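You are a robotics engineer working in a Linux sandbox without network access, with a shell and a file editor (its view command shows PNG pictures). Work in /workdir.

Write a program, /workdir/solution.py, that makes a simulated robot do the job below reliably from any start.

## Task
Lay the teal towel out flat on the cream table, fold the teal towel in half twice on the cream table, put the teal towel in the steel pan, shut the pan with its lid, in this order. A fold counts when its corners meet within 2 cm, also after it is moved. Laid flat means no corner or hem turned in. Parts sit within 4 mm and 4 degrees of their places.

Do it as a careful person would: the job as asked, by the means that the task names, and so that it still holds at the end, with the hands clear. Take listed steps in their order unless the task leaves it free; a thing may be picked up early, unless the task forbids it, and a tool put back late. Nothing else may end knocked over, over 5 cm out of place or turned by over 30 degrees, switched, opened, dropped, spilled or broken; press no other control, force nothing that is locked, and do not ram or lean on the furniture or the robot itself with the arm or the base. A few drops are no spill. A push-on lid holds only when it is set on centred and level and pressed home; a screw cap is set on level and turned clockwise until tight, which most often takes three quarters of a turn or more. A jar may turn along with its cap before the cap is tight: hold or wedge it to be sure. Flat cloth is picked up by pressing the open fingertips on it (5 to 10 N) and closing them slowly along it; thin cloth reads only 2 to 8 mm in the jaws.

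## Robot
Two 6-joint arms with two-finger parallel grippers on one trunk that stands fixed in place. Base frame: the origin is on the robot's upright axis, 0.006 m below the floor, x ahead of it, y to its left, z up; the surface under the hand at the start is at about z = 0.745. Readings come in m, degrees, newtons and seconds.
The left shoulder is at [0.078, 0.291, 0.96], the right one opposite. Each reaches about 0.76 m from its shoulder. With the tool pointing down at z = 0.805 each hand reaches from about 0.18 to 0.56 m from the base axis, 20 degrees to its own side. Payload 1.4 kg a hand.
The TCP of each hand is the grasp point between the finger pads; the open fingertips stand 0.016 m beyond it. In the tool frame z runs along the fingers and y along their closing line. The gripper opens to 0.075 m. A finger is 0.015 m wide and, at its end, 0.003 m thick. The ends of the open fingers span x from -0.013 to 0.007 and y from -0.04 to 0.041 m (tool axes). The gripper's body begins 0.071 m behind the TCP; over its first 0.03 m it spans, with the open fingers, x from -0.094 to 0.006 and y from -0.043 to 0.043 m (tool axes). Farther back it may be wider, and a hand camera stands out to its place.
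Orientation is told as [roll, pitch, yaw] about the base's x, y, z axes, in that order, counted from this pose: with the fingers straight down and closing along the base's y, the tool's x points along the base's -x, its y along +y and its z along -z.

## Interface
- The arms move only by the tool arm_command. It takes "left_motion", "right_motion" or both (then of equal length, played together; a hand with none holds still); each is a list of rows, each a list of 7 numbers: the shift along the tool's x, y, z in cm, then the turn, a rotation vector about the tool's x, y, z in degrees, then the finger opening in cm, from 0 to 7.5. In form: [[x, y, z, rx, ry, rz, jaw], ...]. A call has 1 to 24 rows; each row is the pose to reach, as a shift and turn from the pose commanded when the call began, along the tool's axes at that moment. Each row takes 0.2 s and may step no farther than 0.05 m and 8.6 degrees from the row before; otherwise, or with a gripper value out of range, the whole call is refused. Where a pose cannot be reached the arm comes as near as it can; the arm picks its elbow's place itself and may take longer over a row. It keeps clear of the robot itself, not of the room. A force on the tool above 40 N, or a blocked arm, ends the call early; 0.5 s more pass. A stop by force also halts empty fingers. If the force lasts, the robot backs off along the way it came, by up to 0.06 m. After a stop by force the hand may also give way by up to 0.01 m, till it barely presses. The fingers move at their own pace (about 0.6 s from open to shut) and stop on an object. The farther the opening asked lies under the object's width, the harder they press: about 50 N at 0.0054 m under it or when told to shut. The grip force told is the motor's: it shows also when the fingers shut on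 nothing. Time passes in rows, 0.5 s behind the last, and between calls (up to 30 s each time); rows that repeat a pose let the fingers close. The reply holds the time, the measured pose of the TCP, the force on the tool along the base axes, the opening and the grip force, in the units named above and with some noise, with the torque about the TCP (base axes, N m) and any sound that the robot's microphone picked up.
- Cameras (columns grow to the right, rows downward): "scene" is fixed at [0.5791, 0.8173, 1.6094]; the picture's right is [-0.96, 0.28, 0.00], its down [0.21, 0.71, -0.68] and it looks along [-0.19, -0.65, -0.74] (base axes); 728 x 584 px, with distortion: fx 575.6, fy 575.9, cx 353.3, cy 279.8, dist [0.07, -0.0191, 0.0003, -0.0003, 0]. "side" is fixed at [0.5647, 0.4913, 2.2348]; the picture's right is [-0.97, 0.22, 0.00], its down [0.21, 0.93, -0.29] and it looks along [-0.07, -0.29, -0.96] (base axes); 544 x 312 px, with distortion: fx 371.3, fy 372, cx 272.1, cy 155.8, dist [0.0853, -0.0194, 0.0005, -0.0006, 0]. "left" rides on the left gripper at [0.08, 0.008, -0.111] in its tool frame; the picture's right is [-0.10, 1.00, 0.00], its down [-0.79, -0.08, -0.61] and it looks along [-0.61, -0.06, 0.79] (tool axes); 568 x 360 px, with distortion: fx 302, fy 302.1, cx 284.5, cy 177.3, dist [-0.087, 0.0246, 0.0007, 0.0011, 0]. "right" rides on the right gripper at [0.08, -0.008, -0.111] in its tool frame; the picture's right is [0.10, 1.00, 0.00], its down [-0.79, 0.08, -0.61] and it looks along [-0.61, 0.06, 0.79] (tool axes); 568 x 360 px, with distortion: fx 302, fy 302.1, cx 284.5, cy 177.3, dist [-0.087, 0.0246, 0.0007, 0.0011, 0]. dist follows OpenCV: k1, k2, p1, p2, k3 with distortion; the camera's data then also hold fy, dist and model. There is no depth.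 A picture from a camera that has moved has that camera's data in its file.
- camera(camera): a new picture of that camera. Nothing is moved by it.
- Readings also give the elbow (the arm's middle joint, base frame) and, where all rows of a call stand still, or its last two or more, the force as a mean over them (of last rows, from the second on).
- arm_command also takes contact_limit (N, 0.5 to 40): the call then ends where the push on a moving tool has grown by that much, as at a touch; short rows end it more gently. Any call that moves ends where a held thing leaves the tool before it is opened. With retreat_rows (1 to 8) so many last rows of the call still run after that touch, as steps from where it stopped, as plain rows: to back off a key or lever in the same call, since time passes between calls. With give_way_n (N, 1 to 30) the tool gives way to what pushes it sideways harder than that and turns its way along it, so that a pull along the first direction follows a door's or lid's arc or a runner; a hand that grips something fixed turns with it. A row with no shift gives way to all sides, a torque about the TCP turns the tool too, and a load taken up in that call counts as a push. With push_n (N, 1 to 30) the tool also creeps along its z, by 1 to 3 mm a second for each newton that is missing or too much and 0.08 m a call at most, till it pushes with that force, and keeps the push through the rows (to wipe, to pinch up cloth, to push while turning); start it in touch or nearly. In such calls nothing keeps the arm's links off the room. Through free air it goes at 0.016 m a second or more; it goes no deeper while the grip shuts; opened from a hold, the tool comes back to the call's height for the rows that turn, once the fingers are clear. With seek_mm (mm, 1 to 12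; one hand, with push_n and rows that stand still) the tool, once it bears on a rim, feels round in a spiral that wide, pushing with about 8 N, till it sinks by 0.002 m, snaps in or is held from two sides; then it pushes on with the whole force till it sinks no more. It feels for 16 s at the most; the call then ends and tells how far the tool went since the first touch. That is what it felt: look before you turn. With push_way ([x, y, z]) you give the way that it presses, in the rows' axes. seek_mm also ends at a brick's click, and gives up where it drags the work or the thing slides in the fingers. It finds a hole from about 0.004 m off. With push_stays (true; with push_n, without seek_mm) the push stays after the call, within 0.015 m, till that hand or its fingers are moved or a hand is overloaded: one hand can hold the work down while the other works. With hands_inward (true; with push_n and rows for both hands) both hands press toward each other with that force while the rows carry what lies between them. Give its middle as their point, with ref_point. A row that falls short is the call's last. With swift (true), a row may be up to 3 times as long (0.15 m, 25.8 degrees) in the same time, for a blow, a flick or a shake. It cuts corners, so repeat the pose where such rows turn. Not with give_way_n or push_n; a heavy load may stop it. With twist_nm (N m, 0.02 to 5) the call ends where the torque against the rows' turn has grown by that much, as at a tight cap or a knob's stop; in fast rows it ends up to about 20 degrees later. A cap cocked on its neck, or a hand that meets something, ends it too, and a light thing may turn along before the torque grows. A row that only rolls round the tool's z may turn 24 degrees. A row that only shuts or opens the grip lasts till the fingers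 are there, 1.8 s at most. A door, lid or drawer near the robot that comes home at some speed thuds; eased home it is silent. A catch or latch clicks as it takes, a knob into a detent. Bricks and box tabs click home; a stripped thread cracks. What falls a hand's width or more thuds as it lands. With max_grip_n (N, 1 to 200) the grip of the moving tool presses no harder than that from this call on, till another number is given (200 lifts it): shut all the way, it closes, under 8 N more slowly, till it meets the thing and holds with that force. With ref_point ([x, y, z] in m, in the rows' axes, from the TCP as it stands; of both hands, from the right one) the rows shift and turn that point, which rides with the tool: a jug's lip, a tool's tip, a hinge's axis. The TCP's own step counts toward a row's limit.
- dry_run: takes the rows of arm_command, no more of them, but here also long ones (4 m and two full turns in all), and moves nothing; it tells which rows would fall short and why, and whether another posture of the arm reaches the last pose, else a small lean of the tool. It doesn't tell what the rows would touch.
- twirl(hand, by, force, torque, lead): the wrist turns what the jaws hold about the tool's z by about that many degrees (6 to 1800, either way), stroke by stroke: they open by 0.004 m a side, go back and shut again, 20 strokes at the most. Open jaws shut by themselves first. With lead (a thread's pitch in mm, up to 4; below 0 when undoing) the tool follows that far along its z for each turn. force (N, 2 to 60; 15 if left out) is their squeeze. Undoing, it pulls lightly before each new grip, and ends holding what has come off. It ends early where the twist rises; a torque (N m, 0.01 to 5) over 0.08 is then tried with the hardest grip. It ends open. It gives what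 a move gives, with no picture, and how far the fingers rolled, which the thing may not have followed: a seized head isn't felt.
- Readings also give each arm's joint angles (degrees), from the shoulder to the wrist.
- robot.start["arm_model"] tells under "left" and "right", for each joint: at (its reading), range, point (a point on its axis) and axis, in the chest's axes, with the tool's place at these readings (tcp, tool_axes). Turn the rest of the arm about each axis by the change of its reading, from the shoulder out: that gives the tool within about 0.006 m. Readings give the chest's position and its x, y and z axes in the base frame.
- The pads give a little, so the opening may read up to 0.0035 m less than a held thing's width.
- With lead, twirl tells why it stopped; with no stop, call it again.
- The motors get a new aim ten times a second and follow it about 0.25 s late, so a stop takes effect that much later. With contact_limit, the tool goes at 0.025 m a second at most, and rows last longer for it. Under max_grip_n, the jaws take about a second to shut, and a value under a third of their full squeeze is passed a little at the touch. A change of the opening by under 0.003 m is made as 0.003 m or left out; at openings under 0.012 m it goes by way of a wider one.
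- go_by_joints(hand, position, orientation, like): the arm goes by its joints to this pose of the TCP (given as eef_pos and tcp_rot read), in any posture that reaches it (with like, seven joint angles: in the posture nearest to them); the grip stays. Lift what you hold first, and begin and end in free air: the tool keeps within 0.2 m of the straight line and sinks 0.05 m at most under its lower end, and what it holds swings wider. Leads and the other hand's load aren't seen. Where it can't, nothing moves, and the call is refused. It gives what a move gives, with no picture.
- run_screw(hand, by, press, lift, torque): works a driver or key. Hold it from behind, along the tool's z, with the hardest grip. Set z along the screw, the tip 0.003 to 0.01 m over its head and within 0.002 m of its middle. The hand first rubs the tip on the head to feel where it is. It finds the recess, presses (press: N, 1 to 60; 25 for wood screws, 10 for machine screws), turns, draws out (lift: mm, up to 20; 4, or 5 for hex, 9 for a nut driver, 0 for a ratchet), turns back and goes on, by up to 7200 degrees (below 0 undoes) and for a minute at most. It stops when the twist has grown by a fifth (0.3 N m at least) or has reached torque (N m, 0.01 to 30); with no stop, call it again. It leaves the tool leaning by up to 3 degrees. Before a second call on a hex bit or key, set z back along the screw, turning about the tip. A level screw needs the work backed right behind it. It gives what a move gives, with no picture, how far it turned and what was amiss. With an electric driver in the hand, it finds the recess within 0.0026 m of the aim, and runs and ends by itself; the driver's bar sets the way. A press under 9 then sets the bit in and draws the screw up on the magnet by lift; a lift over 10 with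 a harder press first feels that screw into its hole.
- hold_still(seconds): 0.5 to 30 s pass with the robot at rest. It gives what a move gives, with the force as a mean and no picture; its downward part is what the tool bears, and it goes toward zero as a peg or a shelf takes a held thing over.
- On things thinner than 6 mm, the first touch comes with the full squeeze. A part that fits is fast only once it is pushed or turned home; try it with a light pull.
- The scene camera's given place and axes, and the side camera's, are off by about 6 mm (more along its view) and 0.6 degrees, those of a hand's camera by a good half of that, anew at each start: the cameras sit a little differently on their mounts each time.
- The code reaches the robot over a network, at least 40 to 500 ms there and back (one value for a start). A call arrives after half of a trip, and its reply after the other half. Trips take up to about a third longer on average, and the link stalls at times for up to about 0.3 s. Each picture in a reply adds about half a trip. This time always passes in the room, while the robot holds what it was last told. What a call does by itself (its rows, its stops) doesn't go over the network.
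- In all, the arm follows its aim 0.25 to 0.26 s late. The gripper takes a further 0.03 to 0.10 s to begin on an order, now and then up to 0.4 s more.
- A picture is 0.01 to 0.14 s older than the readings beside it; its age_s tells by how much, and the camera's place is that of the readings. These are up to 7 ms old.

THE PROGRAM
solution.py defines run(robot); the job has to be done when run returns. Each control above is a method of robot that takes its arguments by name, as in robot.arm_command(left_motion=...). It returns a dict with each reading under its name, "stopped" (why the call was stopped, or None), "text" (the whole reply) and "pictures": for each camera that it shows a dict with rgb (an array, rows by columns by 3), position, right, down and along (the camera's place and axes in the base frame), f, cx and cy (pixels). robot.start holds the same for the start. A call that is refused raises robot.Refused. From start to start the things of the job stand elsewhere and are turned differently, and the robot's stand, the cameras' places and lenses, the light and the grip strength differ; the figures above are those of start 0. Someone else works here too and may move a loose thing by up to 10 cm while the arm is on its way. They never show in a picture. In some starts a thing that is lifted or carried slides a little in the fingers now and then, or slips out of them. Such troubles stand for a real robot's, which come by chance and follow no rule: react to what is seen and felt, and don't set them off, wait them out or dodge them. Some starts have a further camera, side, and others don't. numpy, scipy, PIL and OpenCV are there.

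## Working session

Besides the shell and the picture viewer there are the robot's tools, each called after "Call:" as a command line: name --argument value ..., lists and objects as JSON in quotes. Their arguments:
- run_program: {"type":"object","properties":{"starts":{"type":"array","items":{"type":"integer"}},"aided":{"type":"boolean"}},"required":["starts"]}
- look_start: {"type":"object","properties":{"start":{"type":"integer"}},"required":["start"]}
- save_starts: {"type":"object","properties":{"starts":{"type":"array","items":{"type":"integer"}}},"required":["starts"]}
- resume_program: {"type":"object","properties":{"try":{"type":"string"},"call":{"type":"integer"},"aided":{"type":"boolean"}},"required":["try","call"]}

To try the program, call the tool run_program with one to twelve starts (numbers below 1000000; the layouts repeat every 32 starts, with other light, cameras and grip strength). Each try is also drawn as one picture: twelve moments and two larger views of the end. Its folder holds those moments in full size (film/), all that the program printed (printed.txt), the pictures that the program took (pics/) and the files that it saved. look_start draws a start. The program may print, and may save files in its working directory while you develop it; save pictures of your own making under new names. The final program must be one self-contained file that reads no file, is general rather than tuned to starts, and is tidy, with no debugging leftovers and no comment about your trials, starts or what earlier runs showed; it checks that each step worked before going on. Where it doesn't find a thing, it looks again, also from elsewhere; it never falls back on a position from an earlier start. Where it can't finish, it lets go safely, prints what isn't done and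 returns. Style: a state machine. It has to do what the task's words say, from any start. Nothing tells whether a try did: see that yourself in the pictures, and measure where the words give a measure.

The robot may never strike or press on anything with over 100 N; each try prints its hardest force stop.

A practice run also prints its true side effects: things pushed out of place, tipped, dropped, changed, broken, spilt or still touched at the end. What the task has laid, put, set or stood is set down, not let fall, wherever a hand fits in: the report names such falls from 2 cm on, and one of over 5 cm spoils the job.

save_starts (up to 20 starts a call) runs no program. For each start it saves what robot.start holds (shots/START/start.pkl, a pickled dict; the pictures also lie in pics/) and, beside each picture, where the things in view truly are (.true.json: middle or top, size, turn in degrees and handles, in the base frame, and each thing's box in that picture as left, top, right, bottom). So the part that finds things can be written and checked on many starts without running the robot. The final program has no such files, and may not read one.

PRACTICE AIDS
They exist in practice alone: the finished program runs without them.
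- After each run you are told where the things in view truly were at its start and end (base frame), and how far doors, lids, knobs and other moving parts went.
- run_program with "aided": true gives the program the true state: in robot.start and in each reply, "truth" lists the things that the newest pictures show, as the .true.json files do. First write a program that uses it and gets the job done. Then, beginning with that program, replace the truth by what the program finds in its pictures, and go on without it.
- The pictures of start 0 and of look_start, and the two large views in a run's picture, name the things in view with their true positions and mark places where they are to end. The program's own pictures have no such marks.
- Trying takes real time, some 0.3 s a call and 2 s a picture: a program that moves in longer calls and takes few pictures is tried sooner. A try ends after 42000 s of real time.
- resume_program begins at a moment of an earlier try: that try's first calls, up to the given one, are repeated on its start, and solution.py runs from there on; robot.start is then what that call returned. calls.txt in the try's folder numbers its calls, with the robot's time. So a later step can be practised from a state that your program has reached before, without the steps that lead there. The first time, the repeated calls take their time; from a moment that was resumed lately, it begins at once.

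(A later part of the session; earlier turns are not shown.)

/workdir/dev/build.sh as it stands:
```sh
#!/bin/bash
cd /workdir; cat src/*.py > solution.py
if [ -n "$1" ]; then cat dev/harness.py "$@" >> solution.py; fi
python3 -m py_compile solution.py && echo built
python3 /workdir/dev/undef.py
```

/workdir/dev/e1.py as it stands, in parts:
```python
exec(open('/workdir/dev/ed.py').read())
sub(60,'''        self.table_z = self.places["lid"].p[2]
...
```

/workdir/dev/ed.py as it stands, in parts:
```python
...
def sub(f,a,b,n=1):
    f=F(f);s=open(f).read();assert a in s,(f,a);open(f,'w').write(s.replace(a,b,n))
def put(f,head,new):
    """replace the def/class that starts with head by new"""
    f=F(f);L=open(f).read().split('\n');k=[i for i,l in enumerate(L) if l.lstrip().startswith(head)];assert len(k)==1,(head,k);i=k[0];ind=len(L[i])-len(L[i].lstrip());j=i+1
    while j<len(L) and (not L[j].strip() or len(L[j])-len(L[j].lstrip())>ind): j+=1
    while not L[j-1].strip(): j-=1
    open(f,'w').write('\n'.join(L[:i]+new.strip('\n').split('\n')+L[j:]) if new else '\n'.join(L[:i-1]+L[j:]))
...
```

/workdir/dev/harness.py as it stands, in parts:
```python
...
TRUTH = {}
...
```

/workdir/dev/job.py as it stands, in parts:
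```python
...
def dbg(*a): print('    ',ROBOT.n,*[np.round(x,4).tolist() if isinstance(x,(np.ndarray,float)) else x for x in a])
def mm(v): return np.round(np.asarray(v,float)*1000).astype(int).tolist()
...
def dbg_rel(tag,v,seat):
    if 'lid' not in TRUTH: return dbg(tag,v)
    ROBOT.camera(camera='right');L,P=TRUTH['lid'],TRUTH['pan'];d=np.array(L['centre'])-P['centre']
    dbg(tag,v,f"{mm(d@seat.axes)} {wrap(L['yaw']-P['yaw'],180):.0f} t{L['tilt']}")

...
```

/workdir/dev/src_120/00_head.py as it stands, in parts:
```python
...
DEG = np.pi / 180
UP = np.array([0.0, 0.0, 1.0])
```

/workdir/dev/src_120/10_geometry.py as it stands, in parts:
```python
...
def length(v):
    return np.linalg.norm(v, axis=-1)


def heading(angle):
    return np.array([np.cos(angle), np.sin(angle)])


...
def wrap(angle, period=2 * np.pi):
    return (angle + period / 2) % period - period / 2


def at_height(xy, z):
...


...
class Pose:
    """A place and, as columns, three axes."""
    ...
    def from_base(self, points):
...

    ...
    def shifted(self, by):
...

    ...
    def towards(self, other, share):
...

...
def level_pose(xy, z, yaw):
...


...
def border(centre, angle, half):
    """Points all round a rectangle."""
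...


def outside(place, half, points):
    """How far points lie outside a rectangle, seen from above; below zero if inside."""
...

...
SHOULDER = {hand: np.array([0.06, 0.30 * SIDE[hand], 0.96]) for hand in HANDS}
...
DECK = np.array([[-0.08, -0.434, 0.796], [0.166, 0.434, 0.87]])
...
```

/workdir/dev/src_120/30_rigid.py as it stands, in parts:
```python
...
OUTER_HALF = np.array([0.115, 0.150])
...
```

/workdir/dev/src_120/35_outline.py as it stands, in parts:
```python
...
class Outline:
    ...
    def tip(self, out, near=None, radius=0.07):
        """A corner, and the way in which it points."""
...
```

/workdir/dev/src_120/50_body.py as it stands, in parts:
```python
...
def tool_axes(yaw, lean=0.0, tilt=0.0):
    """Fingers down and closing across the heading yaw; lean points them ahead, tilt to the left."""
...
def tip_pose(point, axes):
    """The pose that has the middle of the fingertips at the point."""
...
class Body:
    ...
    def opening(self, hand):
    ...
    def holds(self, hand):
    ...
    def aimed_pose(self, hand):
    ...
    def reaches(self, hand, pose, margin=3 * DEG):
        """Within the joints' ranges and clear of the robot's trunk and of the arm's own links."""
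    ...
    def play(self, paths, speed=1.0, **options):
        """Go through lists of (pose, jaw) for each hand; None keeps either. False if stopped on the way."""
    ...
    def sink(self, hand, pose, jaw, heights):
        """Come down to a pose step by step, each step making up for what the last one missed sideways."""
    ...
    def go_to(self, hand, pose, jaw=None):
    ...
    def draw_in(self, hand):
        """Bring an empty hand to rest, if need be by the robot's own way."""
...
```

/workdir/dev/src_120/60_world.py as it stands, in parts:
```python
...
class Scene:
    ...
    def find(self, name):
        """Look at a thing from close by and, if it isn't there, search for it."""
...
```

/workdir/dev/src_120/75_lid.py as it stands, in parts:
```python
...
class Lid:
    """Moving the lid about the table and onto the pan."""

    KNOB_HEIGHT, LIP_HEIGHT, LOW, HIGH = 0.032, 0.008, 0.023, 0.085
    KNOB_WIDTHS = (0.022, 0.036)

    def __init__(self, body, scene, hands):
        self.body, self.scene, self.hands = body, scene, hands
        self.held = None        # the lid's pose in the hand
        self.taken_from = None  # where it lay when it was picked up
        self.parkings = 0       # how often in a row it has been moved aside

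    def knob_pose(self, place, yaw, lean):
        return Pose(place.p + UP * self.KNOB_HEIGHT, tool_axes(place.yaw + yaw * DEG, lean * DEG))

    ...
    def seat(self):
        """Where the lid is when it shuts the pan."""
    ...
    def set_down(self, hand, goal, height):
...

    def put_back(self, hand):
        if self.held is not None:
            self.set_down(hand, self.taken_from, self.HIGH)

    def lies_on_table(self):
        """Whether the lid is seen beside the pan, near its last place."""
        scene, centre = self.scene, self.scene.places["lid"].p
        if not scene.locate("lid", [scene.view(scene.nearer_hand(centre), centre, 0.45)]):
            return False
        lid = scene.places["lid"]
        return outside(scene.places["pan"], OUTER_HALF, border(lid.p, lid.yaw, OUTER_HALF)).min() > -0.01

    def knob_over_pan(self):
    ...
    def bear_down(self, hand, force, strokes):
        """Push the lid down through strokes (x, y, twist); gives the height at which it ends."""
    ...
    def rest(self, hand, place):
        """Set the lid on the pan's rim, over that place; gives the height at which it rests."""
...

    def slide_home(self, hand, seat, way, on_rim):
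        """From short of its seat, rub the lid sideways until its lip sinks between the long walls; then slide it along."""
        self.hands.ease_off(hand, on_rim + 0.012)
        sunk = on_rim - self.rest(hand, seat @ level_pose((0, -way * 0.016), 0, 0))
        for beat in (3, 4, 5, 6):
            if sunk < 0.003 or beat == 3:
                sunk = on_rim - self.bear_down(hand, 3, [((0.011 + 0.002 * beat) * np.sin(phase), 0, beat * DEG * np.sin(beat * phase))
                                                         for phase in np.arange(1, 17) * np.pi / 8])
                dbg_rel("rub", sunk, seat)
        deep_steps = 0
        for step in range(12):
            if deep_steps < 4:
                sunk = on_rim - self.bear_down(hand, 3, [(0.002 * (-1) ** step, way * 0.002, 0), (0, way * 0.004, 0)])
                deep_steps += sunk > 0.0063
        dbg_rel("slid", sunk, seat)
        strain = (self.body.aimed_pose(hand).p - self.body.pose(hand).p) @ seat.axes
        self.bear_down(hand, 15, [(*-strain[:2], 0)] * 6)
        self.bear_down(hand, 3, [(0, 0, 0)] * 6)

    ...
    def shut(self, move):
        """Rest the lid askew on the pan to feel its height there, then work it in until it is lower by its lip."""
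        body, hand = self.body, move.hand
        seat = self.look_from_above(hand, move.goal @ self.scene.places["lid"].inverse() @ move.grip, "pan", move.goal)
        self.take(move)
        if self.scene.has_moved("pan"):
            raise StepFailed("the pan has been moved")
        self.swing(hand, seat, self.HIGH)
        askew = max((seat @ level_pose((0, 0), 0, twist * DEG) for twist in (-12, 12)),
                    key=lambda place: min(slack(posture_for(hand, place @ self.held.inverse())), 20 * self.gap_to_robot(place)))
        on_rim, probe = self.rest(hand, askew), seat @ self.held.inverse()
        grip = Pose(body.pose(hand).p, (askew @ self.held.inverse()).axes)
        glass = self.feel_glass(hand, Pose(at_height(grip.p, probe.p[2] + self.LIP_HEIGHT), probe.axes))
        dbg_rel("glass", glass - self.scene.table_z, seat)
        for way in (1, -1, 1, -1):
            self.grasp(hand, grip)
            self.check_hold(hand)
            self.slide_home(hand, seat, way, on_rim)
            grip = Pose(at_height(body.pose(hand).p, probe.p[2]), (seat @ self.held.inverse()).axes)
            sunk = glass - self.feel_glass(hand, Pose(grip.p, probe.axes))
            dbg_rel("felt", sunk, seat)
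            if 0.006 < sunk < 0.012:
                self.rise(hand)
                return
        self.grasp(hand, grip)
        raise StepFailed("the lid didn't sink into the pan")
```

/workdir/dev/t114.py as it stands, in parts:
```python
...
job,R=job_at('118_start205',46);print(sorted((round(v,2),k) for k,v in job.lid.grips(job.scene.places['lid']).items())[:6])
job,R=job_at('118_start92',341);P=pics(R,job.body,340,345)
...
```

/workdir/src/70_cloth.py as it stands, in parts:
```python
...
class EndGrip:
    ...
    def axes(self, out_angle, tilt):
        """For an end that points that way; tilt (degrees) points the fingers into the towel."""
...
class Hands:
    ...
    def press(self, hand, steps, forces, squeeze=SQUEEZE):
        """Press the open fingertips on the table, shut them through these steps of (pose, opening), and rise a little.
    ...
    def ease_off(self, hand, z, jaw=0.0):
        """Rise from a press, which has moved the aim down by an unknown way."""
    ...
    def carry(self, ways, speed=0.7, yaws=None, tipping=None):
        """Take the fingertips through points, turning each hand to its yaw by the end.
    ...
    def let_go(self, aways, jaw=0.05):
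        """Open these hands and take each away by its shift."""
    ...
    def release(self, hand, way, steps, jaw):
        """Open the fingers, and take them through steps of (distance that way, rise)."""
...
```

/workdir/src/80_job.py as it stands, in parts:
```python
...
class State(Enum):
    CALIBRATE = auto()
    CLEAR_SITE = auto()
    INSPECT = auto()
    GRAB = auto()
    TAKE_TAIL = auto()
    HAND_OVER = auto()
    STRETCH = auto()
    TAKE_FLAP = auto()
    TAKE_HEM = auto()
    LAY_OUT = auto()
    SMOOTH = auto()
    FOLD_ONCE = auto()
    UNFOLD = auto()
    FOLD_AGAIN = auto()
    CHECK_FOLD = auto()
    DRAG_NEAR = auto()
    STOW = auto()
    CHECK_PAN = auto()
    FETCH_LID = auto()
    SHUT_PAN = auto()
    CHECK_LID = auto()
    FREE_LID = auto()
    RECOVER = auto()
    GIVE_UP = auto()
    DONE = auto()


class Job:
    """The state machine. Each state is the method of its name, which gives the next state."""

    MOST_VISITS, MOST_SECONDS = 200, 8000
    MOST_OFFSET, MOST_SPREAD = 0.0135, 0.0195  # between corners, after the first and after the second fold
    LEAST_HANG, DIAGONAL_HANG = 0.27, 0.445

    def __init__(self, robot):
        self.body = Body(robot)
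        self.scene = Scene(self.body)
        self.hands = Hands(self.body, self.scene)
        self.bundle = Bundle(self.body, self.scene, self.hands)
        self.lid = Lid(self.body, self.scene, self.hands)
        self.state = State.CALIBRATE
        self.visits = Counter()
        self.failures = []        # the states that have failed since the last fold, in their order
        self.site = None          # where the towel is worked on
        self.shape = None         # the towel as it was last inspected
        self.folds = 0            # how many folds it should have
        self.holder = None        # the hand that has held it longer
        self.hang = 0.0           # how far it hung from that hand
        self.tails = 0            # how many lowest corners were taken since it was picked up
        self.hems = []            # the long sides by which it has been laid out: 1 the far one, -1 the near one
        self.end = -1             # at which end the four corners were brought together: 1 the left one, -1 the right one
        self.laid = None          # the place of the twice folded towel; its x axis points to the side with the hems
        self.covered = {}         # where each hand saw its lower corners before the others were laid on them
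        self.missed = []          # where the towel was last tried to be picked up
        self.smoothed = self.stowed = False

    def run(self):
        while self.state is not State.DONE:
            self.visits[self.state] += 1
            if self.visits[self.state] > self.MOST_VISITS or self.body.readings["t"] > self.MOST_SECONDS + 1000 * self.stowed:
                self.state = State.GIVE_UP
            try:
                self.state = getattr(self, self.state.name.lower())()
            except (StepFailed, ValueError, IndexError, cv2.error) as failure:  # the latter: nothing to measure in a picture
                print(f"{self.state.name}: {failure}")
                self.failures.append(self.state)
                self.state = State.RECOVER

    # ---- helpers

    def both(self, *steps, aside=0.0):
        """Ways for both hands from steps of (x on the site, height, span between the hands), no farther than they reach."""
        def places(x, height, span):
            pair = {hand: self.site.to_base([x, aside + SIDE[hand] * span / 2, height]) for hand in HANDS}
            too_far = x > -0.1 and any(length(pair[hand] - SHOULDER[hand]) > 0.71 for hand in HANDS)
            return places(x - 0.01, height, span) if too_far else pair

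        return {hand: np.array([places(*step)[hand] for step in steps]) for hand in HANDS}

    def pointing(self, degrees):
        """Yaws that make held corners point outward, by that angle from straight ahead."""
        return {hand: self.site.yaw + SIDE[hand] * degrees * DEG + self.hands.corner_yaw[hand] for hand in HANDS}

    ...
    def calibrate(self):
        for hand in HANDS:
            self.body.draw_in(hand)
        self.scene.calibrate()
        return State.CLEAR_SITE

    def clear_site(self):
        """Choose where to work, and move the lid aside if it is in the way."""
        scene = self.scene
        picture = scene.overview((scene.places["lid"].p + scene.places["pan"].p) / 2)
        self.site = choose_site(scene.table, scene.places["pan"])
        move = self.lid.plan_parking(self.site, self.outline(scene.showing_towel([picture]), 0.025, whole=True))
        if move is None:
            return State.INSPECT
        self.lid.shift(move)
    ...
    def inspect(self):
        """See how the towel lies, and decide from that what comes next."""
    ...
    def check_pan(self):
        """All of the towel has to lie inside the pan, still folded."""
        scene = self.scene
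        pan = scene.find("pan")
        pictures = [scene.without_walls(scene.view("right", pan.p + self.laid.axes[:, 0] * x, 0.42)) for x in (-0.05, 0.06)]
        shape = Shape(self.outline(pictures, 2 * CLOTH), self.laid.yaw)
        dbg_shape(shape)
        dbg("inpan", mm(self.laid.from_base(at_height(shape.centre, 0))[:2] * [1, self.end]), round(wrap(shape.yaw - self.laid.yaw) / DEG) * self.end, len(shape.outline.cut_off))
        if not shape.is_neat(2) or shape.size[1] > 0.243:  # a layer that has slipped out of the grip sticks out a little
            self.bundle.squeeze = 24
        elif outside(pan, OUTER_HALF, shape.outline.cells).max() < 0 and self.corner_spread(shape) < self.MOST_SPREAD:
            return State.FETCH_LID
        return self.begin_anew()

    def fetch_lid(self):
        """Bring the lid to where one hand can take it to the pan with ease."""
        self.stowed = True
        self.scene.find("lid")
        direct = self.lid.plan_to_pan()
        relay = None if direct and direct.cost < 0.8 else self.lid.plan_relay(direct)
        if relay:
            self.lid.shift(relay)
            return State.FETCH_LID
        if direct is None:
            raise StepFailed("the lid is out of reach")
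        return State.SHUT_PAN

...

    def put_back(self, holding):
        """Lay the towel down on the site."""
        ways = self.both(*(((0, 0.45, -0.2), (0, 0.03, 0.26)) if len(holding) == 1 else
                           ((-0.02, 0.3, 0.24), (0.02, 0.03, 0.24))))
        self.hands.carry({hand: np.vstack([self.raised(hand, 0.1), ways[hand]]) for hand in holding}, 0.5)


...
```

```bash
cd /workdir && ls dev | tr '\n' ' '; echo; grep -l "FETCH_LID" dev/*.py | tr '\n' ' '; echo; cat src/70_cloth.py
```

```text
base0.py brief.py build.sh corners.pkl corners2.pkl e.py e1.py ed.py err1.py err2.py exp_a.py exp_b.py exp_b2.py exp_b3.py exp_b4.py exp_c.py exp_cal.py exp_d.py exp_e.py exp_f.py exp_g.py exp_h.py exp_l.py exp_lib.py exp_lib2.py exp_p.py exp_s.py exp_t.py exp_u.py exp_v.py exp_w.py f1.npy f1.pkl f2.sh harness.py ik0.py job.py jobs.pkl kin.py l.sh last.sh load.py log.sh mont.py obs1.pkl obs18.pkl obs22.pkl obs8.pkl ov0.png ov1.png ov2.png overview.py p.sh q.sh rows.pkl show.py snap.py snap.sh snap_11.py src_072 src_076 src_079 src_082 src_098 src_099 src_110 src_113 src_115 src_118 src_119 src_120 src_v0 src_v1 src_v2 src_v3 st.sh state.py state.sh t.png t1.py t10.py t100.py t101.py t102.py t103.py t104.py t105.py t106.py t107.py t108.py t109.py t11.py t110.py t111.py t112.py t113.py t114.py t115.py t116.py t117.py t118.py t119.py t12.py t120.py t121.py t122.py t123.py t124.py t125.py t126.py t127.py t13.py t14.py t15.py t16.py t17.py t18.py t19.py t2.png t2.py t20.py t21.py t22.py t23.py t24.py t25.py t26.py t3.py t30.py t31.py t32.py t33.py t34.py t35.py t36.py t37.py t4.py t40.py t41.py t42.py t43.py t44.py t45.py t46.py t47.py t48.py t49.py t5.py t50.py t51.py t52.py t53.py t54.py t55.py t56.py t57.py t58.py t59.py t6.py t60.py t61.py t62.py t63.py t64.py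 t65.py t66.py t67.py t68.py t69.py t7.py t70.py t71.py t72.py t73.py t74.py t75.py t8.py t80.py t81.py t82.py t83.py t84.py t85.py t86.py t87.py t88.py t89.py t9.py t90.py t91.py t92.py t93.py t94.py t95.py t96.py t97.py t98.py t99.py tables.pkl tally.py undef.py var.py x.sh x1.py x_lib.py y.sh y1.py y2.py y2.sh y3.py y4.py y_lib.py z1.py z2.py z3.py z4.py z5.py z6.py z7.py z_lib.py 
dev/t114.py dev/t120.py dev/var.py 


# ---------------------------------------------------------------- handling cloth

def finger_pose(point, axes, out, jaw):
    """The pose that has the tip of the finger on the side out at the point."""
    return tip_pose(point, axes).shifted(-axes[:, 1] * np.sign(axes[:2, 1] @ out) * (jaw / 2 + 0.003))


@dataclass
class EndGrip:
    """A grip across an end (1 the left one, -1 the right one) of the doubled towel, near its open corner."""
    hand: str
    end: int
    lean: float

    TILT, FROM_CORNER = 28, 0.048
    HELD_FROM_CORNER = 0.043
    # How far beyond the edge the outer finger is, and the opening. It is narrow, so that no hump gets between the fingers.
    BITE = np.vstack([np.linspace((0.01, 0.038), (-0.014, 0.035), 6), np.linspace((-0.016, 0.028), (-0.027, 0.0), 5)])

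    def axes(self, out_angle, tilt):
        """For an end that points that way; tilt (degrees) points the fingers into the towel."""
        return tool_axes(out_angle - self.end * np.pi / 2, self.lean, -self.end * tilt * DEG)

    def letting_go(self, corner, out, opening):
        """Where the fingertips have to open for the held corners to come down on that one, at the other end.

        The wider the fingers stand, the more cloth is between them.
        """
        return corner + self.end * leftward(out) * self.HELD_FROM_CORNER + out * (9 * (min(opening, 0.005) - 0.0037) - 0.03 * self.lean)

    def closing(self, edge, out, z):
        """The poses and openings through which the outer finger sweeps the table."""
        return [(finger_pose(at_height(edge + out * beyond, z), self.axes(bearing(out), self.TILT), out, jaw), jaw)
                for beyond, jaw in self.BITE]


class Hands:
    """Pinching, carrying and letting go of cloth."""

    PINCH_JAW, HOVER, SQUEEZE = 0.045, 0.09, 40
    FIRM, THICK = 0.0022, 0.0068  # openings: of a sure pinch, of a wad

    def __init__(self, body, scene):
        self.body, self.scene = body, scene
        self.corner_yaw = dict.fromkeys(HANDS, np.pi)  # each hand's yaw, from the way in which its corner points

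    def fits(self, hand, pose, jaw):
        """Whether the hand can press on the table there; a nearly straight arm would skid."""
        return (all(self.body.reaches(hand, pose.shifted(UP * rise)) for rise in (-0.015, 0.04))
                and posture_for(hand, pose)[2] > 50 * DEG and self.scene.gap_to_things(pose, jaw) > 0.006)

    def grip_pose(self, hand, spot, yaw, strictness=1):
        """A pose with both fingertips on the spot, as near to that yaw, or else to its opposite, as can be."""
        point = at_height(spot, self.scene.floor(spot))
        options = itertools.product((0, 180), range(-90, 91, 15), range(-32, 41, 4))
        for flip, swerve, lean in sorted(options, key=lambda o: 0.1 * o[0] + strictness * abs(o[1]) + 2.5 * abs(o[2])):
            pose = tip_pose(point, tool_axes(yaw + (flip + swerve) * DEG, lean * DEG))
            if self.fits(hand, pose, self.PINCH_JAW) and all(
                    self.body.has_room(hand, pose.shifted(-back * pose.axes[:, 2])) for back in (0, self.HOVER)):
                return pose
        raise StepFailed("a part of the towel is out of reach")

    def gets_at(self, hand, spot):
        point, yaw = at_height(spot, self.scene.floor(spot)), bearing(spot - SHOULDER[hand][:2])
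        return any(self.fits(hand, tip_pose(point, tool_axes(yaw, lean * DEG)), self.PINCH_JAW) for lean in range(-32, 41, 8))

    def hover(self, hand, grip, height=CLOTH, walls=True):
        """Bring the open hand over a grip, and see the towel from there, with or without what shows on the pan's walls."""
        spot = grip.to_base(TIP)
        self.body.go_to(hand, grip.shifted(-self.HOVER * grip.axes[:, 2]), JAW_OPEN)
        picture = self.body.look(hand)
        return Outline([picture if walls else self.scene.without_walls(picture)], spot[2] + height - CLOTH / 2, spot, 0.3)

    def press(self, hand, steps, forces, squeeze=SQUEEZE):
        """Press the open fingertips on the table, shut them through these steps of (pose, opening), and rise a little.

        The second force is for the shutting: more, so that they don't ride up.
        False if they stuck on the way, and were shut where they stood.
        """
        body, (grip, jaw) = self.body, steps[0]
        push = {"push_way": (-grip.axes[2]).tolist(), "max_grip_n": squeeze}
        body.go_to(hand, grip.shifted(UP * 0.04), jaw)
        body.sink(hand, grip, jaw, (0.025, 0.016, 0.008, 0.0))
        body.play({hand: [(None, jaw)] * 4}, push_n=forces[0], **push)
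        offset = body.aimed_pose(hand).p - grip.p
        push["push_n"] = forces[1]
        swept = body.play({hand: [(pose.shifted(offset), opening) for pose, opening in steps[1:]]}, **push)
        for _ in range(0 if swept else 2):
            if body.play({hand: [(None, body.opening(hand) / 2), (None, 0.0), (None, 0.0)]}, **push):
                break
        self.ease_off(hand, steps[-1][0].p[2] + 0.025)
        return swept

    def pinch(self, hand, grip):
        share = np.interp(length(grip.axes[:2, 2]), (0.25, 0.53), (1, 0.45))  # a leaning hand skids if it presses hard
        self.press(hand, [(grip, jaw) for jaw in np.linspace(self.PINCH_JAW, 0, 9)], (8 * share, 14 * share))
        return self.body.opening(hand) > self.FIRM

    def ease_off(self, hand, z, jaw=0.0):
        """Rise from a press, which has moved the aim down by an unknown way."""
        body = self.body
        goal = Pose(at_height(body.pose(hand).p, z), body.aimed_pose(hand).axes)
        body.aim[hand] = Pose(at_height(body.aim[hand].p, body.read_pose(hand).p[2] - 0.015), body.aim[hand].axes)
        for _ in range(3):
            body.move({hand: [(goal, jaw)]}, 0.4)
            if body.pose(hand).p[2] > z - 0.008:
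                break

    def carrying_pose(self, hand, point, yaw, tip_over):
        """As near to that yaw and tipping as the arm gets, and higher than the point if a thing is in the way."""
        radial = bearing(point - SHOULDER[hand])
        upright = tool_axes(radial + np.clip(wrap(yaw - radial), -100 * DEG, 100 * DEG))
        for rise in np.arange(0, 0.1, 0.01):
            try:
                pose = self.body.reaching_pose(hand, point + UP * rise, turn(tip_over) @ upright)
            except StepFailed:
                pose = self.body.reaching_pose(hand, point + [0.015, 0, rise], turn(tip_over / 2) @ upright)
            if self.scene.gap_to_things(pose, 0.05) > 0.008:
                break
        return pose

    def carry(self, ways, speed=0.7, yaws=None, tipping=None):
        """Take the fingertips through points, turning each hand to its yaw by the end.

        The hands are upright, unless tipping gives a rotation vector for each point.
        """
        body, paths = self.body, {}
        for hand, way in ways.items():
            points = refined(np.vstack([body.aimed_pose(hand).to_base(TIP), way]))
            tips = np.zeros_like(points) if tipping is None else refined(np.vstack([np.zeros(3), tipping]))
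            radial = bearing(points[[0, -1]] - SHOULDER[hand])
            ends = np.array([body.yaw(hand), body.yaw(hand) if yaws is None else yaws[hand]])
            turning = np.linspace(*(radial + wrap(ends - radial)), len(points) + 1)[1:]
            paths[hand] = [self.carrying_pose(hand, *step) for step in zip(points, turning, tips)]
        self.guide(paths, speed)

    def end_poses(self, grip, steps):
        """The poses for steps of (place, height, way in which the gripped end points, tilt in degrees)."""
        rows = refined(np.array([np.r_[xy, self.scene.table_z + height, angle, tilt] for xy, height, angle, tilt in steps]))
        return [self.body.reaching_pose(grip.hand, row[:3], grip.axes(*row[3:])) for row in rows]

    def carry_end(self, grip, steps, speed):
        self.guide({grip.hand: self.end_poses(grip, steps)}, speed)

    def guide(self, paths, speed):
        """Go through poses without losing what is held. Where an arm falls short of one, go on to the next."""
        body = self.body
        held = [hand for hand in HANDS if body.holds(hand)]
        while all(paths.values()):
            done = body.move({hand: [(pose, None) for pose in path] for hand, path in paths.items()}, speed)
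            if not all(map(body.holds, held)):
                raise StepFailed("something slipped out of the fingers")
            if done:
                return
            if body.readings["stopped"]:
                raise StepFailed("an arm was held up")
            passed = max(np.argmin([length(pose.p - body.pose(hand).p) for pose in path]) for hand, path in paths.items())
            paths = {hand: path[passed + 1:] for hand, path in paths.items()}

    def tighten(self, most):
        """Part the hands until the towel between them holds them back; gives the span that keeps it just taut."""
        body = self.body
        while True:
            aimed = body.aimed_pose("left").to_base(TIP) - body.aimed_pose("right").to_base(TIP)
            span = length(body.tip("left") - body.tip("right"))
            if length(aimed) > min(most, span + 0.02):
                return span + 0.008
            parted = body.play({hand: [(body.aimed_pose(hand).shifted(SIDE[hand] * 0.007 * unit(aimed)), None)] for hand in HANDS})
            if not parted or not all(map(body.holds, HANDS)):
                raise StepFailed("the towel slipped")

    def let_go(self, aways, jaw=0.05):
        """Open these hands and take each away by its shift."""
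        body = self.body
        body.move({hand: [(None, jaw / 2), (None, jaw), (body.aimed_pose(hand).shifted(away / 3), jaw)]
                   for hand, away in aways.items()}, 0.4)
        self.carry({hand: [body.tip(hand) + away * 2 / 3] for hand, away in aways.items()})

    def put_down(self, strokes, first_jaw=0.0, last_jaw=PINCH_JAW):
        """Lower the fingertips onto the cloth, open them there while each hand makes its stroke, and rise."""
        body, paths = self.body, {}
        for hand, stroke in strokes.items():
            pose = body.aimed_pose(hand)
            sunk = self.scene.floor(body.tip(hand)) - 0.003 - pose.to_base(TIP)[2]
            paths[hand] = [(pose, None)]
            for share in np.linspace(0, 1, 7):
                step, jaw = pose.shifted(at_height(share * stroke, sunk)), np.interp(share, (0, 0.7), (first_jaw, last_jaw))
                paths[hand].append((step if self.scene.gap_to_things(step, jaw) > 0.003 else paths[hand][-1][0], jaw))
        body.play(paths, 0.4)
        body.move({hand: [(path[-1][0].shifted(UP * rise), last_jaw) for rise in (0.02, 0.1)] for hand, path in paths.items()}, 0.6)

    def pinch_spot(self, hand, spot):
        grip = self.grip_pose(hand, spot, bearing(spot - SHOULDER[hand][:2]))
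        self.hover(hand, grip)
        if not self.pinch(hand, grip):
            raise StepFailed("the fingers didn't get hold of the towel")

    def pinch_tip(self, hand, tip, out):
        """Pinch a corner that sticks out, looking again from just above it; gives the corner as last seen."""
        for inset, twist in ((0.04, 0), (0.047, 0), (0.04, 45), (0.045, 90)):
            for _ in range(3):
                seen = tip
                tip, out = self.hover(hand, self.grip_pose(hand, tip - out * inset, bearing(-out))).tip(out, tip)
                if length(tip - seen) < 0.02:
                    break
            if self.pinch(hand, self.grip_pose(hand, tip - out * inset, bearing(-out) + twist * DEG)):
                self.corner_yaw[hand] = self.body.yaw(hand) - bearing(out)
                return tip, out
        raise StepFailed("the fingers didn't get hold of a corner")

    def pinch_lone_tip(self, hand, tip, out):
        """As pinch_tip; if other layers come with the corner, draw it out from under them and pinch it anew."""
        tip, out = self.pinch_tip(hand, tip, out)
        if self.body.opening(hand) > self.THICK:
            self.put_down({hand: 0.03 * out}, 0.03)
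            tip, out = self.hover(hand, self.grip_pose(hand, tip - 0.02 * out, bearing(-out))).tip(out, tip)
            self.smooth({hand: tip - 0.014 * out}, {hand: 0.05 * out})
            self.pinch_tip(hand, tip + 0.03 * out, out)

    def pinch_middle(self, hand, near, far):
        """Pinch the hem halfway between two corners."""
        along = unit(far - near)
        out = SIDE[hand] * leftward(along)
        for inset in (0.017, 0.022):
            outline = self.hover(hand, self.grip_pose(hand, (near + far) / 2 - inset * out, bearing(-out), 6))
            near, far = outline.corner(out - along, near), outline.corner(out + along, far)
            spot = outline.edge(out, (near + far) / 2 + 0.0028 * along) - inset * out
            if self.pinch(hand, self.grip_pose(hand, spot, bearing(-out), 6)):
                return
        raise StepFailed("the fingers didn't get hold of a hem")

    def smooth(self, spots, strokes):
        """Set the fingertips on these spots of the towel and draw them along."""
        for hand, spot in spots.items():
            grip = self.grip_pose(hand, spot, bearing(spot - SHOULDER[hand][:2]))
            self.body.go_to(hand, grip.shifted(UP * 0.04), 0.01)
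        self.put_down(strokes, 0.01, 0.01)

    def can_take(self, grip, edge, out):
        return all(self.fits(grip.hand, pose, jaw + 0.01) for pose, jaw in grip.closing(edge, out, self.scene.table_z)[::8])

    def can_lay(self, grip, place, height, angle, tilt):
        return self.fits(grip.hand, tip_pose(at_height(place, self.scene.table_z + height), grip.axes(angle, tilt)), 0.04)

    def take_end(self, grip, corner, out):
        """Close the fingers across an end, one under both layers and one on top."""
        hand, inward = grip.hand, grip.end * leftward(out)
        spot = at_height(corner + inward * grip.FROM_CORNER, self.scene.table_z)
        for tries_left in (2, 1, 0):
            outline = self.hover(hand, tip_pose(spot, grip.axes(bearing(out), 0)), 1.4 * CLOTH)
            edge = outline.edge(out, outline.corner(out - inward, corner) + inward * grip.FROM_CORNER)
            swept = self.press(hand, grip.closing(edge, out, spot[2]), (2 + tries_left, 8 + tries_left))
            dbg("took 2", self.body.opening(hand), swept)
            if (swept or not tries_left) and 0.0036 < self.body.opening(hand) < self.THICK:
                return
            self.let_go({hand: at_height(0.045 * out, 0.06)})
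        raise StepFailed("the fingers didn't get hold of both layers")

    def release(self, hand, way, steps, jaw):
        """Open the fingers, and take them through steps of (distance that way, rise)."""
        pose = self.body.aimed_pose(hand)
        self.body.move({hand: [(pose.shifted(at_height(ahead * way, rise)), jaw) for ahead, rise in steps]}, 0.25)
        self.carry({hand: [self.body.tip(hand) + UP * 0.05]})
```

```bash
cd /workdir && for r in $(ls runs | grep -E '^(11[5-9]|120)_'); do f=runs/$r/log.txt; [ -f $f ] && grep -q SHUT_PAN $f && echo "$r $(grep -E ' (rub|slid|felt) ' $f | head -8 | awk '{printf "%s %.1f %s%s%s | ", $2,$3*1000,$4,$5,$6}')"; done | cut -c1-230
```

```text
115_start80 rub 1.1 [0,-22,46] | rub 0.7 [2,-22,46] | rub -1.0 [2,-23,46] | rub -2.9 [2,-22,46] | slid 1.0 [2,1,42] | felt 8.1 [2,1,42] | 
115_start82 rub 2.1 [-1,-16,46] | rub 2.8 [2,-18,46] | rub 2.9 [2,-15,47] | rub 3.2 [1,-16,48] | slid 10.0 [2,2,42] | felt 8.2 [-2,2,42] | 
115_start83 rub 1.7 [2,-18,46] | rub 1.5 [1,-14,46] | rub 1.9 [0,-11,46] | rub 2.1 [2,-9,46] | slid 7.3 [-1,1,42] | felt 8.4 [-1,1,42] | 
115_start84 rub 2.2 [1,-14,47] | rub 2.3 [2,-12,47] | rub 2.9 [2,-11,47] | rub 3.5 [2,-11,47] | slid 7.4 [1,2,42] | felt 7.8 [2,2,42] | 
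115_start86 rub 5.1 [0,-20,47] | slid 9.7 [1,1,42] | felt 8.3 [-1,-1,42] | 
115_start87 rub 1.3 [-1,-21,47] | rub 2.8 [1,-21,47] | rub 3.7 [1,-21,47] | slid 8.6 [1,2,42] | felt 7.9 [1,2,42] | 
118_start73 
118_start88 rub -3.3 [0,-20,46] | rub -2.5 [-1,-24,46] | rub -2.5 [-1,-25,46] | rub -1.9 [0,-26,46] | slid 6.4 [2,1,42] | felt 10.8 [1,0,42] | 
118_start90 rub 7.1 [-1,-14,46] | slid 6.8 [1,-4,46] | felt 4.0 [1,-6,46] | rub 3.2 [1,18,47] | slid 9.8 [-1,-2,42] | felt 8.1 [0,-1,42] | 
118_start94 rub -3.0 [2,-19,50] | rub -0.4 [2,-23,48] | rub -0.4 [1,-24,48] | rub -0.1 [2,-25,48] | slid 4.8 [1,1,42] | felt 8.0 [1,1,42] | 
119_start212 rub 0.6 [2,-15,47] | rub 1.5 [1,-11,47] | rub 1.8 [1,-8,47] | rub 5.5 [2,-2,44] | slid 6.8 [0,1,42] | felt 8.2 [0,1,42] | 
119_start95 rub 4.6 [0,-17,46] | slid 8.3 [-1,2,42] | felt 7.6 [1,-2,42] | 
119_start96 rub 4.5 [-1,-17,47] | slid 8.9 [2,1,42] | felt 8.1 [0,2,42] | 
119_start97 rub -2.6 [5,-22,50] | rub -2.8 [6,-23,50] | rub 0.7 [2,-25,47] | rub 1.1 [1,-23,47] | slid 4.7 [2,1,42] | felt 7.8 [2,1,42] | 
119_start98 rub -0.1 [0,-19,46] | rub 0.2 [-1,-17,46] | rub 0.5 [-1,-17,46] | rub 0.8 [-1,-16,46] | slid 5.5 [2,2,42] | felt 8.2 [2,2,42] | 
119_start99 rub 1.6 [-2,-15,46] | rub 2.2 [1,-17,46] | rub 3.0 [0,-19,46] | slid 7.0 [0,2,42] | felt 8.1 [2,0,42] | 
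120_start102 rub 0.3 [-1,-22,47] | rub 0.5 [-1,-20,47] | rub 0.9 [-1,-20,47] | rub 1.0 [-1,-20,47] | slid 5.1 [1,1,43] | felt 8.2 [1,1,42] | 
120_start105 rub -8.7 [23,25,56] | rub -5.9 [19,28,52] | rub -7.1 [10,34,52] | 
120_start108 rub -1.1 [-8,-14,50] | rub 2.4 [0,-17,46] | rub 3.2 [-1,-15,46] | slid 7.4 [2,1,42] | felt 7.8 [2,1,42] | 
120_start205 rub 1.6 [13,-6,50] | rub 4.4 [12,2,47] | slid 4.0 [21,1,47] | felt 1.8 [32,0,47] | rub 0.1 [-2,-17,47] | rub 1.9 [0,-9,47] | rub 2.1 [1,-7,46] | rub 2.9 [1,-5,46] | 
120_start73 rub -3.8 [-17,-38,51] | rub -4.8 [-21,-33,51] | rub -5.8 [-22,-31,52] | rub -5.3 [-18,-27,50] | 
```

```bash
cd /workdir && cat dev/ed.py; grep -n "def outside" -A8 src/*.py; grep -n "def border" -A8 src/*.py; grep -n "def box_gap" -A6 src/*.py; sed -n 10,34p src/30_rigid.py; cat src/00_head.py; grep -n "def level_pose" -A3 src/*.py
```

```text
import glob
def F(k): return glob.glob(f'/workdir/src/{k}_*.py')[0] if isinstance(k,int) or k=='00' else '/workdir/'+k
def sub(f,a,b,n=1):
    f=F(f);s=open(f).read();assert a in s,(f,a);open(f,'w').write(s.replace(a,b,n))
def put(f,head,new):
    """replace the def/class that starts with head by new"""
    f=F(f);L=open(f).read().split('\n');k=[i for i,l in enumerate(L) if l.lstrip().startswith(head)];assert len(k)==1,(head,k);i=k[0];ind=len(L[i])-len(L[i].lstrip());j=i+1
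    while j<len(L) and (not L[j].strip() or len(L[j])-len(L[j].lstrip())>ind): j+=1
    while not L[j-1].strip(): j-=1
    open(f,'w').write('\n'.join(L[:i]+new.strip('\n').split('\n')+L[j:]) if new else '\n'.join(L[:i-1]+L[j:]))
def add(f,new): open(F(f),'a').write(new)
src/10_geometry.py:103:def outside(place, half, points):
src/10_geometry.py-104-    """How far points lie outside a rectangle, seen from above; below zero if inside."""
src/10_geometry.py-105-    beyond = np.abs(place.from_base(at_height(points, place.p[2]))[..., :2]) - half
src/10_geometry.py-106-    return length(np.maximum(beyond, 0)) + np.minimum(beyond.max(axis=-1), 0)
src/10_geometry.py-107-
src/10_geometry.py-108-
src/10_geometry.py-109-# ---------------------------------------------------------------- the robot's build
src/10_geometry.py-110-
src/10_geometry.py-111-SHOULDER = {hand: np.array([0.06, 0.30 * SIDE[hand], 0.96]) for hand in HANDS}
src/10_geometry.py:98:def border(centre, angle, half):
src/10_geometry.py-99-    """Points all round a rectangle."""
src/10_geometry.py-100-    return refined(rectangle(centre, angle, half)[[0, 1, 2, 3, 0]], 10)
src/10_geometry.py-101-
src/10_geometry.py-102-
src/10_geometry.py-103-def outside(place, half, points):
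src/10_geometry.py-104-    """How far points lie outside a rectangle, seen from above; below zero if inside."""
src/10_geometry.py-105-    beyond = np.abs(place.from_base(at_height(points, place.p[2]))[..., :2]) - half
src/10_geometry.py-106-    return length(np.maximum(beyond, 0)) + np.minimum(beyond.max(axis=-1), 0)
src/10_geometry.py:194:def box_gap(centres, radii, box):
src/10_geometry.py-195-    return np.min(length(centres - np.clip(centres, *box)) - radii)
src/10_geometry.py-196-
src/10_geometry.py-197-
src/10_geometry.py-198-def box_corners(box, count=2):
src/10_geometry.py-199-    """The corners of a box, or a finer grid in it."""
src/10_geometry.py-200-    return np.array(list(itertools.product(*np.linspace(*box, count).T)))
    dark_line: bool

    def points(self, count=24):
        """Points along the sides, and the direction of the side at each."""
        corners = at_height(rectangle([0, 0], 0, self.half), self.height)
        sides = np.roll(corners, -1, axis=0) - corners
        share = np.linspace(0.04, 0.96, count)[None, :, None]
        return (corners[:, None] + share * sides[:, None]).reshape(-1, 3), np.repeat(unit(sides), count, axis=0)


FRAMES = {"lid": Frame((0.107, 0.142), 0.0025, True), "pan": Frame((0.1103, 0.1453), 0.060, False)}
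PAN_FLOOR = Frame((0.109, 0.144), 0.003, False)
OUTER_HALF = np.array([0.115, 0.150])
TABLE_HALF = np.array([0.35, 0.64])
# Boxes that fill the things: the lid's glass and knob, and the pan's four walls.
SOLIDS = {"lid": np.array([[[-0.115, -0.150, 0], [0.115, 0.150, 0.01]], [[-0.014, -0.014, 0], [0.014, 0.014, 0.04]]]),
          "pan": np.array([[[0.110, -0.148, 0], [0.113, 0.148, 0.06]], [[-0.113, -0.148, 0], [-0.110, 0.148, 0.06]],
                           [[-0.113, 0.145, 0], [0.113, 0.148, 0.06]], [[-0.113, -0.148, 0], [0.113, -0.145, 0.06]]])}


def plan_grid(centre, angle, reach, cell):
    """A turned square of places on the table."""
    steps = np.arange(-reach, reach, cell)
    u = heading(angle)
    return np.asarray(centre)[:2] + steps[None, :, None] * u + steps[:, None, None] * leftward(u)
"""Spread a towel, fold it twice, lay it in a pan and shut the pan with its lid.

The job is a state machine (class Job, at the end). Every state looks before it acts, and the
state after it checks the result. Lengths are in metres, in the base frame; angles are in
radians unless a name or a comment says degrees.
"""
import itertools
from collections import Counter
from contextlib import suppress
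from dataclasses import dataclass
from enum import Enum, auto
from functools import cached_property

import cv2
import numpy as np
from scipy import ndimage
from scipy.optimize import least_squares
from scipy.spatial.transform import Rotation

HANDS = ("left", "right")
OTHER = {"left": "right", "right": "left"}
SIDE = {"left": 1.0, "right": -1.0}
DEG = np.pi / 180
UP = np.array([0.0, 0.0, 1.0])
src/10_geometry.py:89:def level_pose(xy, z, yaw):
src/10_geometry.py-90-    return Pose(at_height(xy, z), turn(UP * yaw))
src/10_geometry.py-91-
src/10_geometry.py-92-
```

```bash
cd /workdir && cat > src/74_pan.py <<'E'


# ---------------------------------------------------------------- handling the pan

def room_by_deck(place):
    """How far the rim of the pan or the lid is from the robot's deck, seen from above; below zero if under it."""
    deck = level_pose(DECK.mean(axis=0), 0, 0)
    return outside(deck, np.ptp(DECK, axis=0)[:2] / 2, border(place.p, place.yaw, OUTER_HALF)).min()


class Pan:
    """Drawing the pan from under the robot's deck, where its lid has no room, without taking it out of its place."""

    MOST_SHIFT, MOST_TWIST = 0.041, 24 * DEG
    WALL_SPOTS = ([level_pose((x, y), 0.036, np.pi / 2) for x in (-0.1115, 0.1115) for y in (-0.11, -0.06, 0, 0.06, 0.11)]
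                  + [level_pose((x, y), 0.036, 0) for x in (-0.075, 0, 0.075) for y in (-0.1465, 0.1465)])

    def __init__(self, body, scene, hands):
        self.body, self.scene, self.hands = body, scene, hands
        self.goal = None

    def is_cramped(self):
        return room_by_deck(self.scene.places["pan"]) < -0.004

    def choose_goal(self, pan):
        def cost(place):
            return max(0.0, 0.025 - room_by_deck(place)) + 0.1 * length(place.p - pan.p) + 0.01 * abs(wrap(place.yaw - pan.yaw))

        moves = itertools.product(np.linspace(0, self.MOST_SHIFT, 4), np.arange(0, 360, 15) * DEG, np.linspace(-1, 1, 13))
        return min((level_pose(pan.p[:2] + way * heading(angle), pan.p[2], pan.yaw + share * self.MOST_TWIST)
                    for way, angle, share in moves), key=cost)

    def plan(self):
        """The grip on a wall that is farthest from where it belongs, and where that is; None if all are near enough."""
        pan = self.scene.find("pan")
        self.goal = self.goal or self.choose_goal(pan)
        pan = level_pose(pan.p, pan.p[2], self.goal.yaw + wrap(pan.yaw - self.goal.yaw, np.pi))
        pulls = [[tip_pose((place @ spot).p, tool_axes((place @ spot).yaw + flip)) for place in (pan, self.goal)]
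                 for spot in self.WALL_SPOTS for flip in (0, np.pi)]
        pulls = [(length(end.p - start.p), start, end) for start, end in pulls
                 if all(self.body.reaches("right", pose) for pose in (start, end, start.shifted(0.05 * UP), end.shifted(0.05 * UP)))]
        way, start, end = max(pulls, key=lambda pull: pull[0])
        return (start, end) if way > 0.006 else None

    def pull(self, start, end):
        body, hand, jaw = self.body, "right", 0.03
        body.go_to(hand, start.shifted(0.07 * UP), jaw)
        body.sink(hand, start, jaw, (0.05, 0.035, 0.015, 0.0))
        body.play({hand: [(None, 0.012), (None, 0.0), (None, 0.0)]}, max_grip_n=50)
        dbg("wall", body.opening(hand), mm(start.p), mm(end.p - start.p))
        body.play({hand: [(start.towards(end, share), None) for share in np.linspace(0.05, 1, 20)]})
        body.sink(hand, end, None, (0.0, 0.0, 0.0))
        self.hands.release(hand, np.zeros(2), ((0, 0), (0, 0), (0, 0.05)), jaw)
E
cat > /tmp/e.py <<'E'
exec(open('/workdir/dev/ed.py').read())
put(75,'def put_back(','''
    def put_back(self, hand):
        """Set the lid down where it came from or, failing that, on what is under it."""
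        if self.held is not None:
            with suppress(StepFailed):
                self.set_down(hand, self.taken_from, self.HIGH)
        if self.body.holds(hand):
            pose = self.body.aimed_pose(hand)
            self.body.play({hand: [(Pose(at_height(pose.p, self.scene.table_z + self.KNOB_HEIGHT), pose.axes), None)]},
                           0.15, contact_limit=15)
            self.release(hand)
''')
put(75,'def slide_home(','''
    def way_back(self, hand, place):
        """The stroke that takes the lid back to a place from which it has crept away, as it does under a leaning hand."""
        offset = place.from_base((self.body.pose(hand) @ self.held).p)[:2]
        return np.where(np.abs(offset) > 0.007, -offset, 0.0)

    def slide_home(self, hand, seat, way, on_rim):
        """From short of its seat, rub the lid sideways until its lip sinks between the long walls; then slide it along."""
        self.hands.ease_off(hand, on_rim + 0.012)
        start = seat @ level_pose((0, -way * self.SHORT), 0, 0)
        sunk = on_rim - self.rest(hand, start)
        for beat in (3, 4, 5, 6):
            if sunk < 0.003 or beat == 3:
                x, y = self.way_back(hand, start)
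                strokes = [(x + (0.011 + 0.002 * beat) * np.sin(phase), y, beat * DEG * np.sin(beat * phase))
                           for phase in np.arange(1, 17) * np.pi / 8]
                sunk = on_rim - self.bear_down(hand, 3, strokes)
                dbg_rel(f"rub {mm([x, y])}", sunk, seat)
        deep_steps = 0
        for step in range(12):
            if deep_steps < 4 and way * self.way_back(hand, seat)[1] > -0.016:
                sunk = on_rim - self.bear_down(hand, 3, [(0.002 * (-1) ** step, way * 0.002, 0), (0, way * 0.004, 0)])
                deep_steps += sunk > 0.0063
        dbg_rel("slid", sunk, seat)
        strain = (self.body.aimed_pose(hand).p - self.body.pose(hand).p) @ seat.axes
        self.bear_down(hand, 15 * firmness(self.body.pose(hand)), [(*-strain[:2], 0)] * 6)
        self.bear_down(hand, 3, [(0, 0, 0)] * 6)
''')
sub(75,'''    KNOB_WIDTHS = (0.022, 0.036)
''','''    KNOB_WIDTHS = (0.022, 0.036)
    SHORT = 0.016  # how far from its seat the lid is first set on the pan
''')
sub(75,'''        askew = max((seat @ level_pose((0, 0), 0, twist * DEG) for twist in (-12, 12)),
''','''        ways = [way for way in (1, -1) if room_by_deck(seat @ level_pose((0, -way * self.SHORT), 0, 0)) > min(0.01, room_by_deck(seat))]
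        askew = max((seat @ level_pose((0, -sum(ways) * self.SHORT), 0, twist * DEG) for twist in (-12, 12)),
''')
sub(75,"for way in (1, -1, 1, -1):","for way in (4 * ways)[:4]:")
sub(70,'''        share = np.interp(length(grip.axes[:2, 2]), (0.25, 0.53), (1, 0.45))  # a leaning hand skids if it presses hard
        self.press(hand, [(grip, jaw) for jaw in np.linspace(self.PINCH_JAW, 0, 9)], (8 * share, 14 * share))
''','''        self.press(hand, [(grip, jaw) for jaw in np.linspace(self.PINCH_JAW, 0, 9)], (8 * firmness(grip), 14 * firmness(grip)))
''')
sub(70,'''@dataclass
class EndGrip:''','''def firmness(pose):
    """The share of the usual force with which a hand presses down; a leaning one skids if it presses hard."""
    return float(np.interp(length(pose.axes[:2, 2]), (0.25, 0.53), (1, 0.45)))


@dataclass
class EndGrip:''')
sub(80,"    CLEAR_SITE = auto()\n","    MOVE_PAN = auto()\n    CLEAR_SITE = auto()\n")
sub(80,"        self.lid = Lid(","        self.pan = Pan(self.body, self.scene, self.hands)\n        self.lid = Lid(")
sub(80,'''        self.scene.calibrate()
        return State.CLEAR_SITE
''','''        self.scene.calibrate()
        return State.MOVE_PAN if self.pan.is_cramped() else State.CLEAR_SITE

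    def move_pan(self):
        """Draw the pan from under the robot's deck, wall by wall."""
        pull = self.pan.plan() if self.visits[State.MOVE_PAN] < 9 else None
        if pull is None:
            return State.FETCH_LID if self.stowed else State.CLEAR_SITE
        self.pan.pull(*pull)
        return State.MOVE_PAN
''')
sub(80,'''        self.stowed = True
        self.scene.find("lid")
''','''        if self.pan.is_cramped():
            return State.MOVE_PAN if self.visits[State.MOVE_PAN] < 9 else State.GIVE_UP
        self.scene.find("lid")
''')
sub(80,'''< self.MOST_SPREAD:
            return State.FETCH_LID
''','''< self.MOST_SPREAD:
            self.stowed = True
            return State.FETCH_LID
''')
sub(80,'''            if self.visits[self.state] > self.MOST_VISITS or self.body.readings["t"] > self.MOST_SECONDS + 1000 * self.stowed:
''','''            if self.is_hopeless():
''')
sub(80,'''    # ---- helpers
''','''    # ---- helpers

    def is_hopeless(self):
        if self.stowed:
            return self.visits[State.FETCH_LID] + self.visits[State.FREE_LID] > self.MOST_LID_VISITS
        return self.visits[self.state] > self.MOST_VISITS or self.body.readings["t"] > self.MOST_SECONDS
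''')
sub(80,"MOST_VISITS, MOST_SECONDS = 200, 8000","MOST_VISITS, MOST_LID_VISITS, MOST_SECONDS = 200, 20, 8000")
E
python3 /tmp/e.py
cat > dev/var_lid.py <<'E'

MAX_T=800
def after(job,name,nxt):
    if name=='inspect': return State.GRAB
    if name=='grab':
        h=job.holder;sc=job.scene
        spots=[SHOULDER[h][:2]+r*heading(a*DEG) for r in (.4,.5,.58) for a in range(-100,101,10)]
        spots=[s for s in spots if s[0]>.25 or abs(s[1])>.6]
        s=max(spots,key=lambda s:min(length(s-p[:2]) for p in (sc.places['pan'].p,sc.places['lid'].p,np.array([.38,-.02]))))
        job.hands.carry({h:[job.body.tip(h)+UP*.05,at_height(job.body.tip(h),sc.table_z+.5),at_height(s,sc.table_z+.5),at_height(s,sc.table_z+.08)]},.7)
        job.hands.let_go({h:UP*.12});job.body.draw_in(h);job.stowed=True
        return State.FETCH_LID
    if name=='move_pan' and 'pan' in TRUTH: dbg('PAN',mm(TRUTH['pan']['centre']),TRUTH['pan']['yaw'],'goal',mm(job.pan.goal.p),round(job.pan.goal.yaw/DEG))
    return nxt
E
dev/build.sh dev/var_lid.py dev/job.py
cat > /tmp/t.py <<'E'
exec(open('/workdir/dev/load.py').read())
import inspect
print(inspect.signature(job_at))
E
python3 /tmp/t.py; sed -n 1,30p dev/t114.py
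```

```text
built
undefined set() set() unused {'VARIANT'}
(run, n, R=None)
exec(open('/workdir/dev/load.py').read())
for run in runs(118)+runs(115)[:8]:
    for n in logs(run,'FETCH_LID')[:2]:
        job,R=job_at(run,n);L=job.lid;t0=time.time();d=L.plan_to_pan();r=None if d and d.cost<.8 else L.plan_relay(d)
        f=lambda m:m and f"{m.hand} {m.cost:.2f} lean {np.arccos(-m.grip.axes[2,2])/DEG:.0f} {m.goal.p[:2]}"
        print(run,n,job.scene.places['lid'].p[:2],'direct',f(d),'| relay',f(r),f'{time.time()-t0:.1f}')
job,R=job_at('118_start205',46);print(sorted((round(v,2),k) for k,v in job.lid.grips(job.scene.places['lid']).items())[:6])
job,R=job_at('118_start92',341);P=pics(R,job.body,340,345)
s=Shape(Outline(P,job.scene.table_z+.0025,job.site.p,.65,True),0);print(s.is_neat(0),s.outline.area,s.raggedness,s.angles.values())
for run in('118_start73','118_start212'):
    job,R=job_at(run,0);T=R.truth['pan'];S=job.scene
    for d in((.29,.36),(.4,.5)): print(run,[len(S.viewpoints('right',np.r_[np.array(T['centre'][:2])+o,.74],d)) for o in((0,0),(0,.1),(0,-.1))])
```

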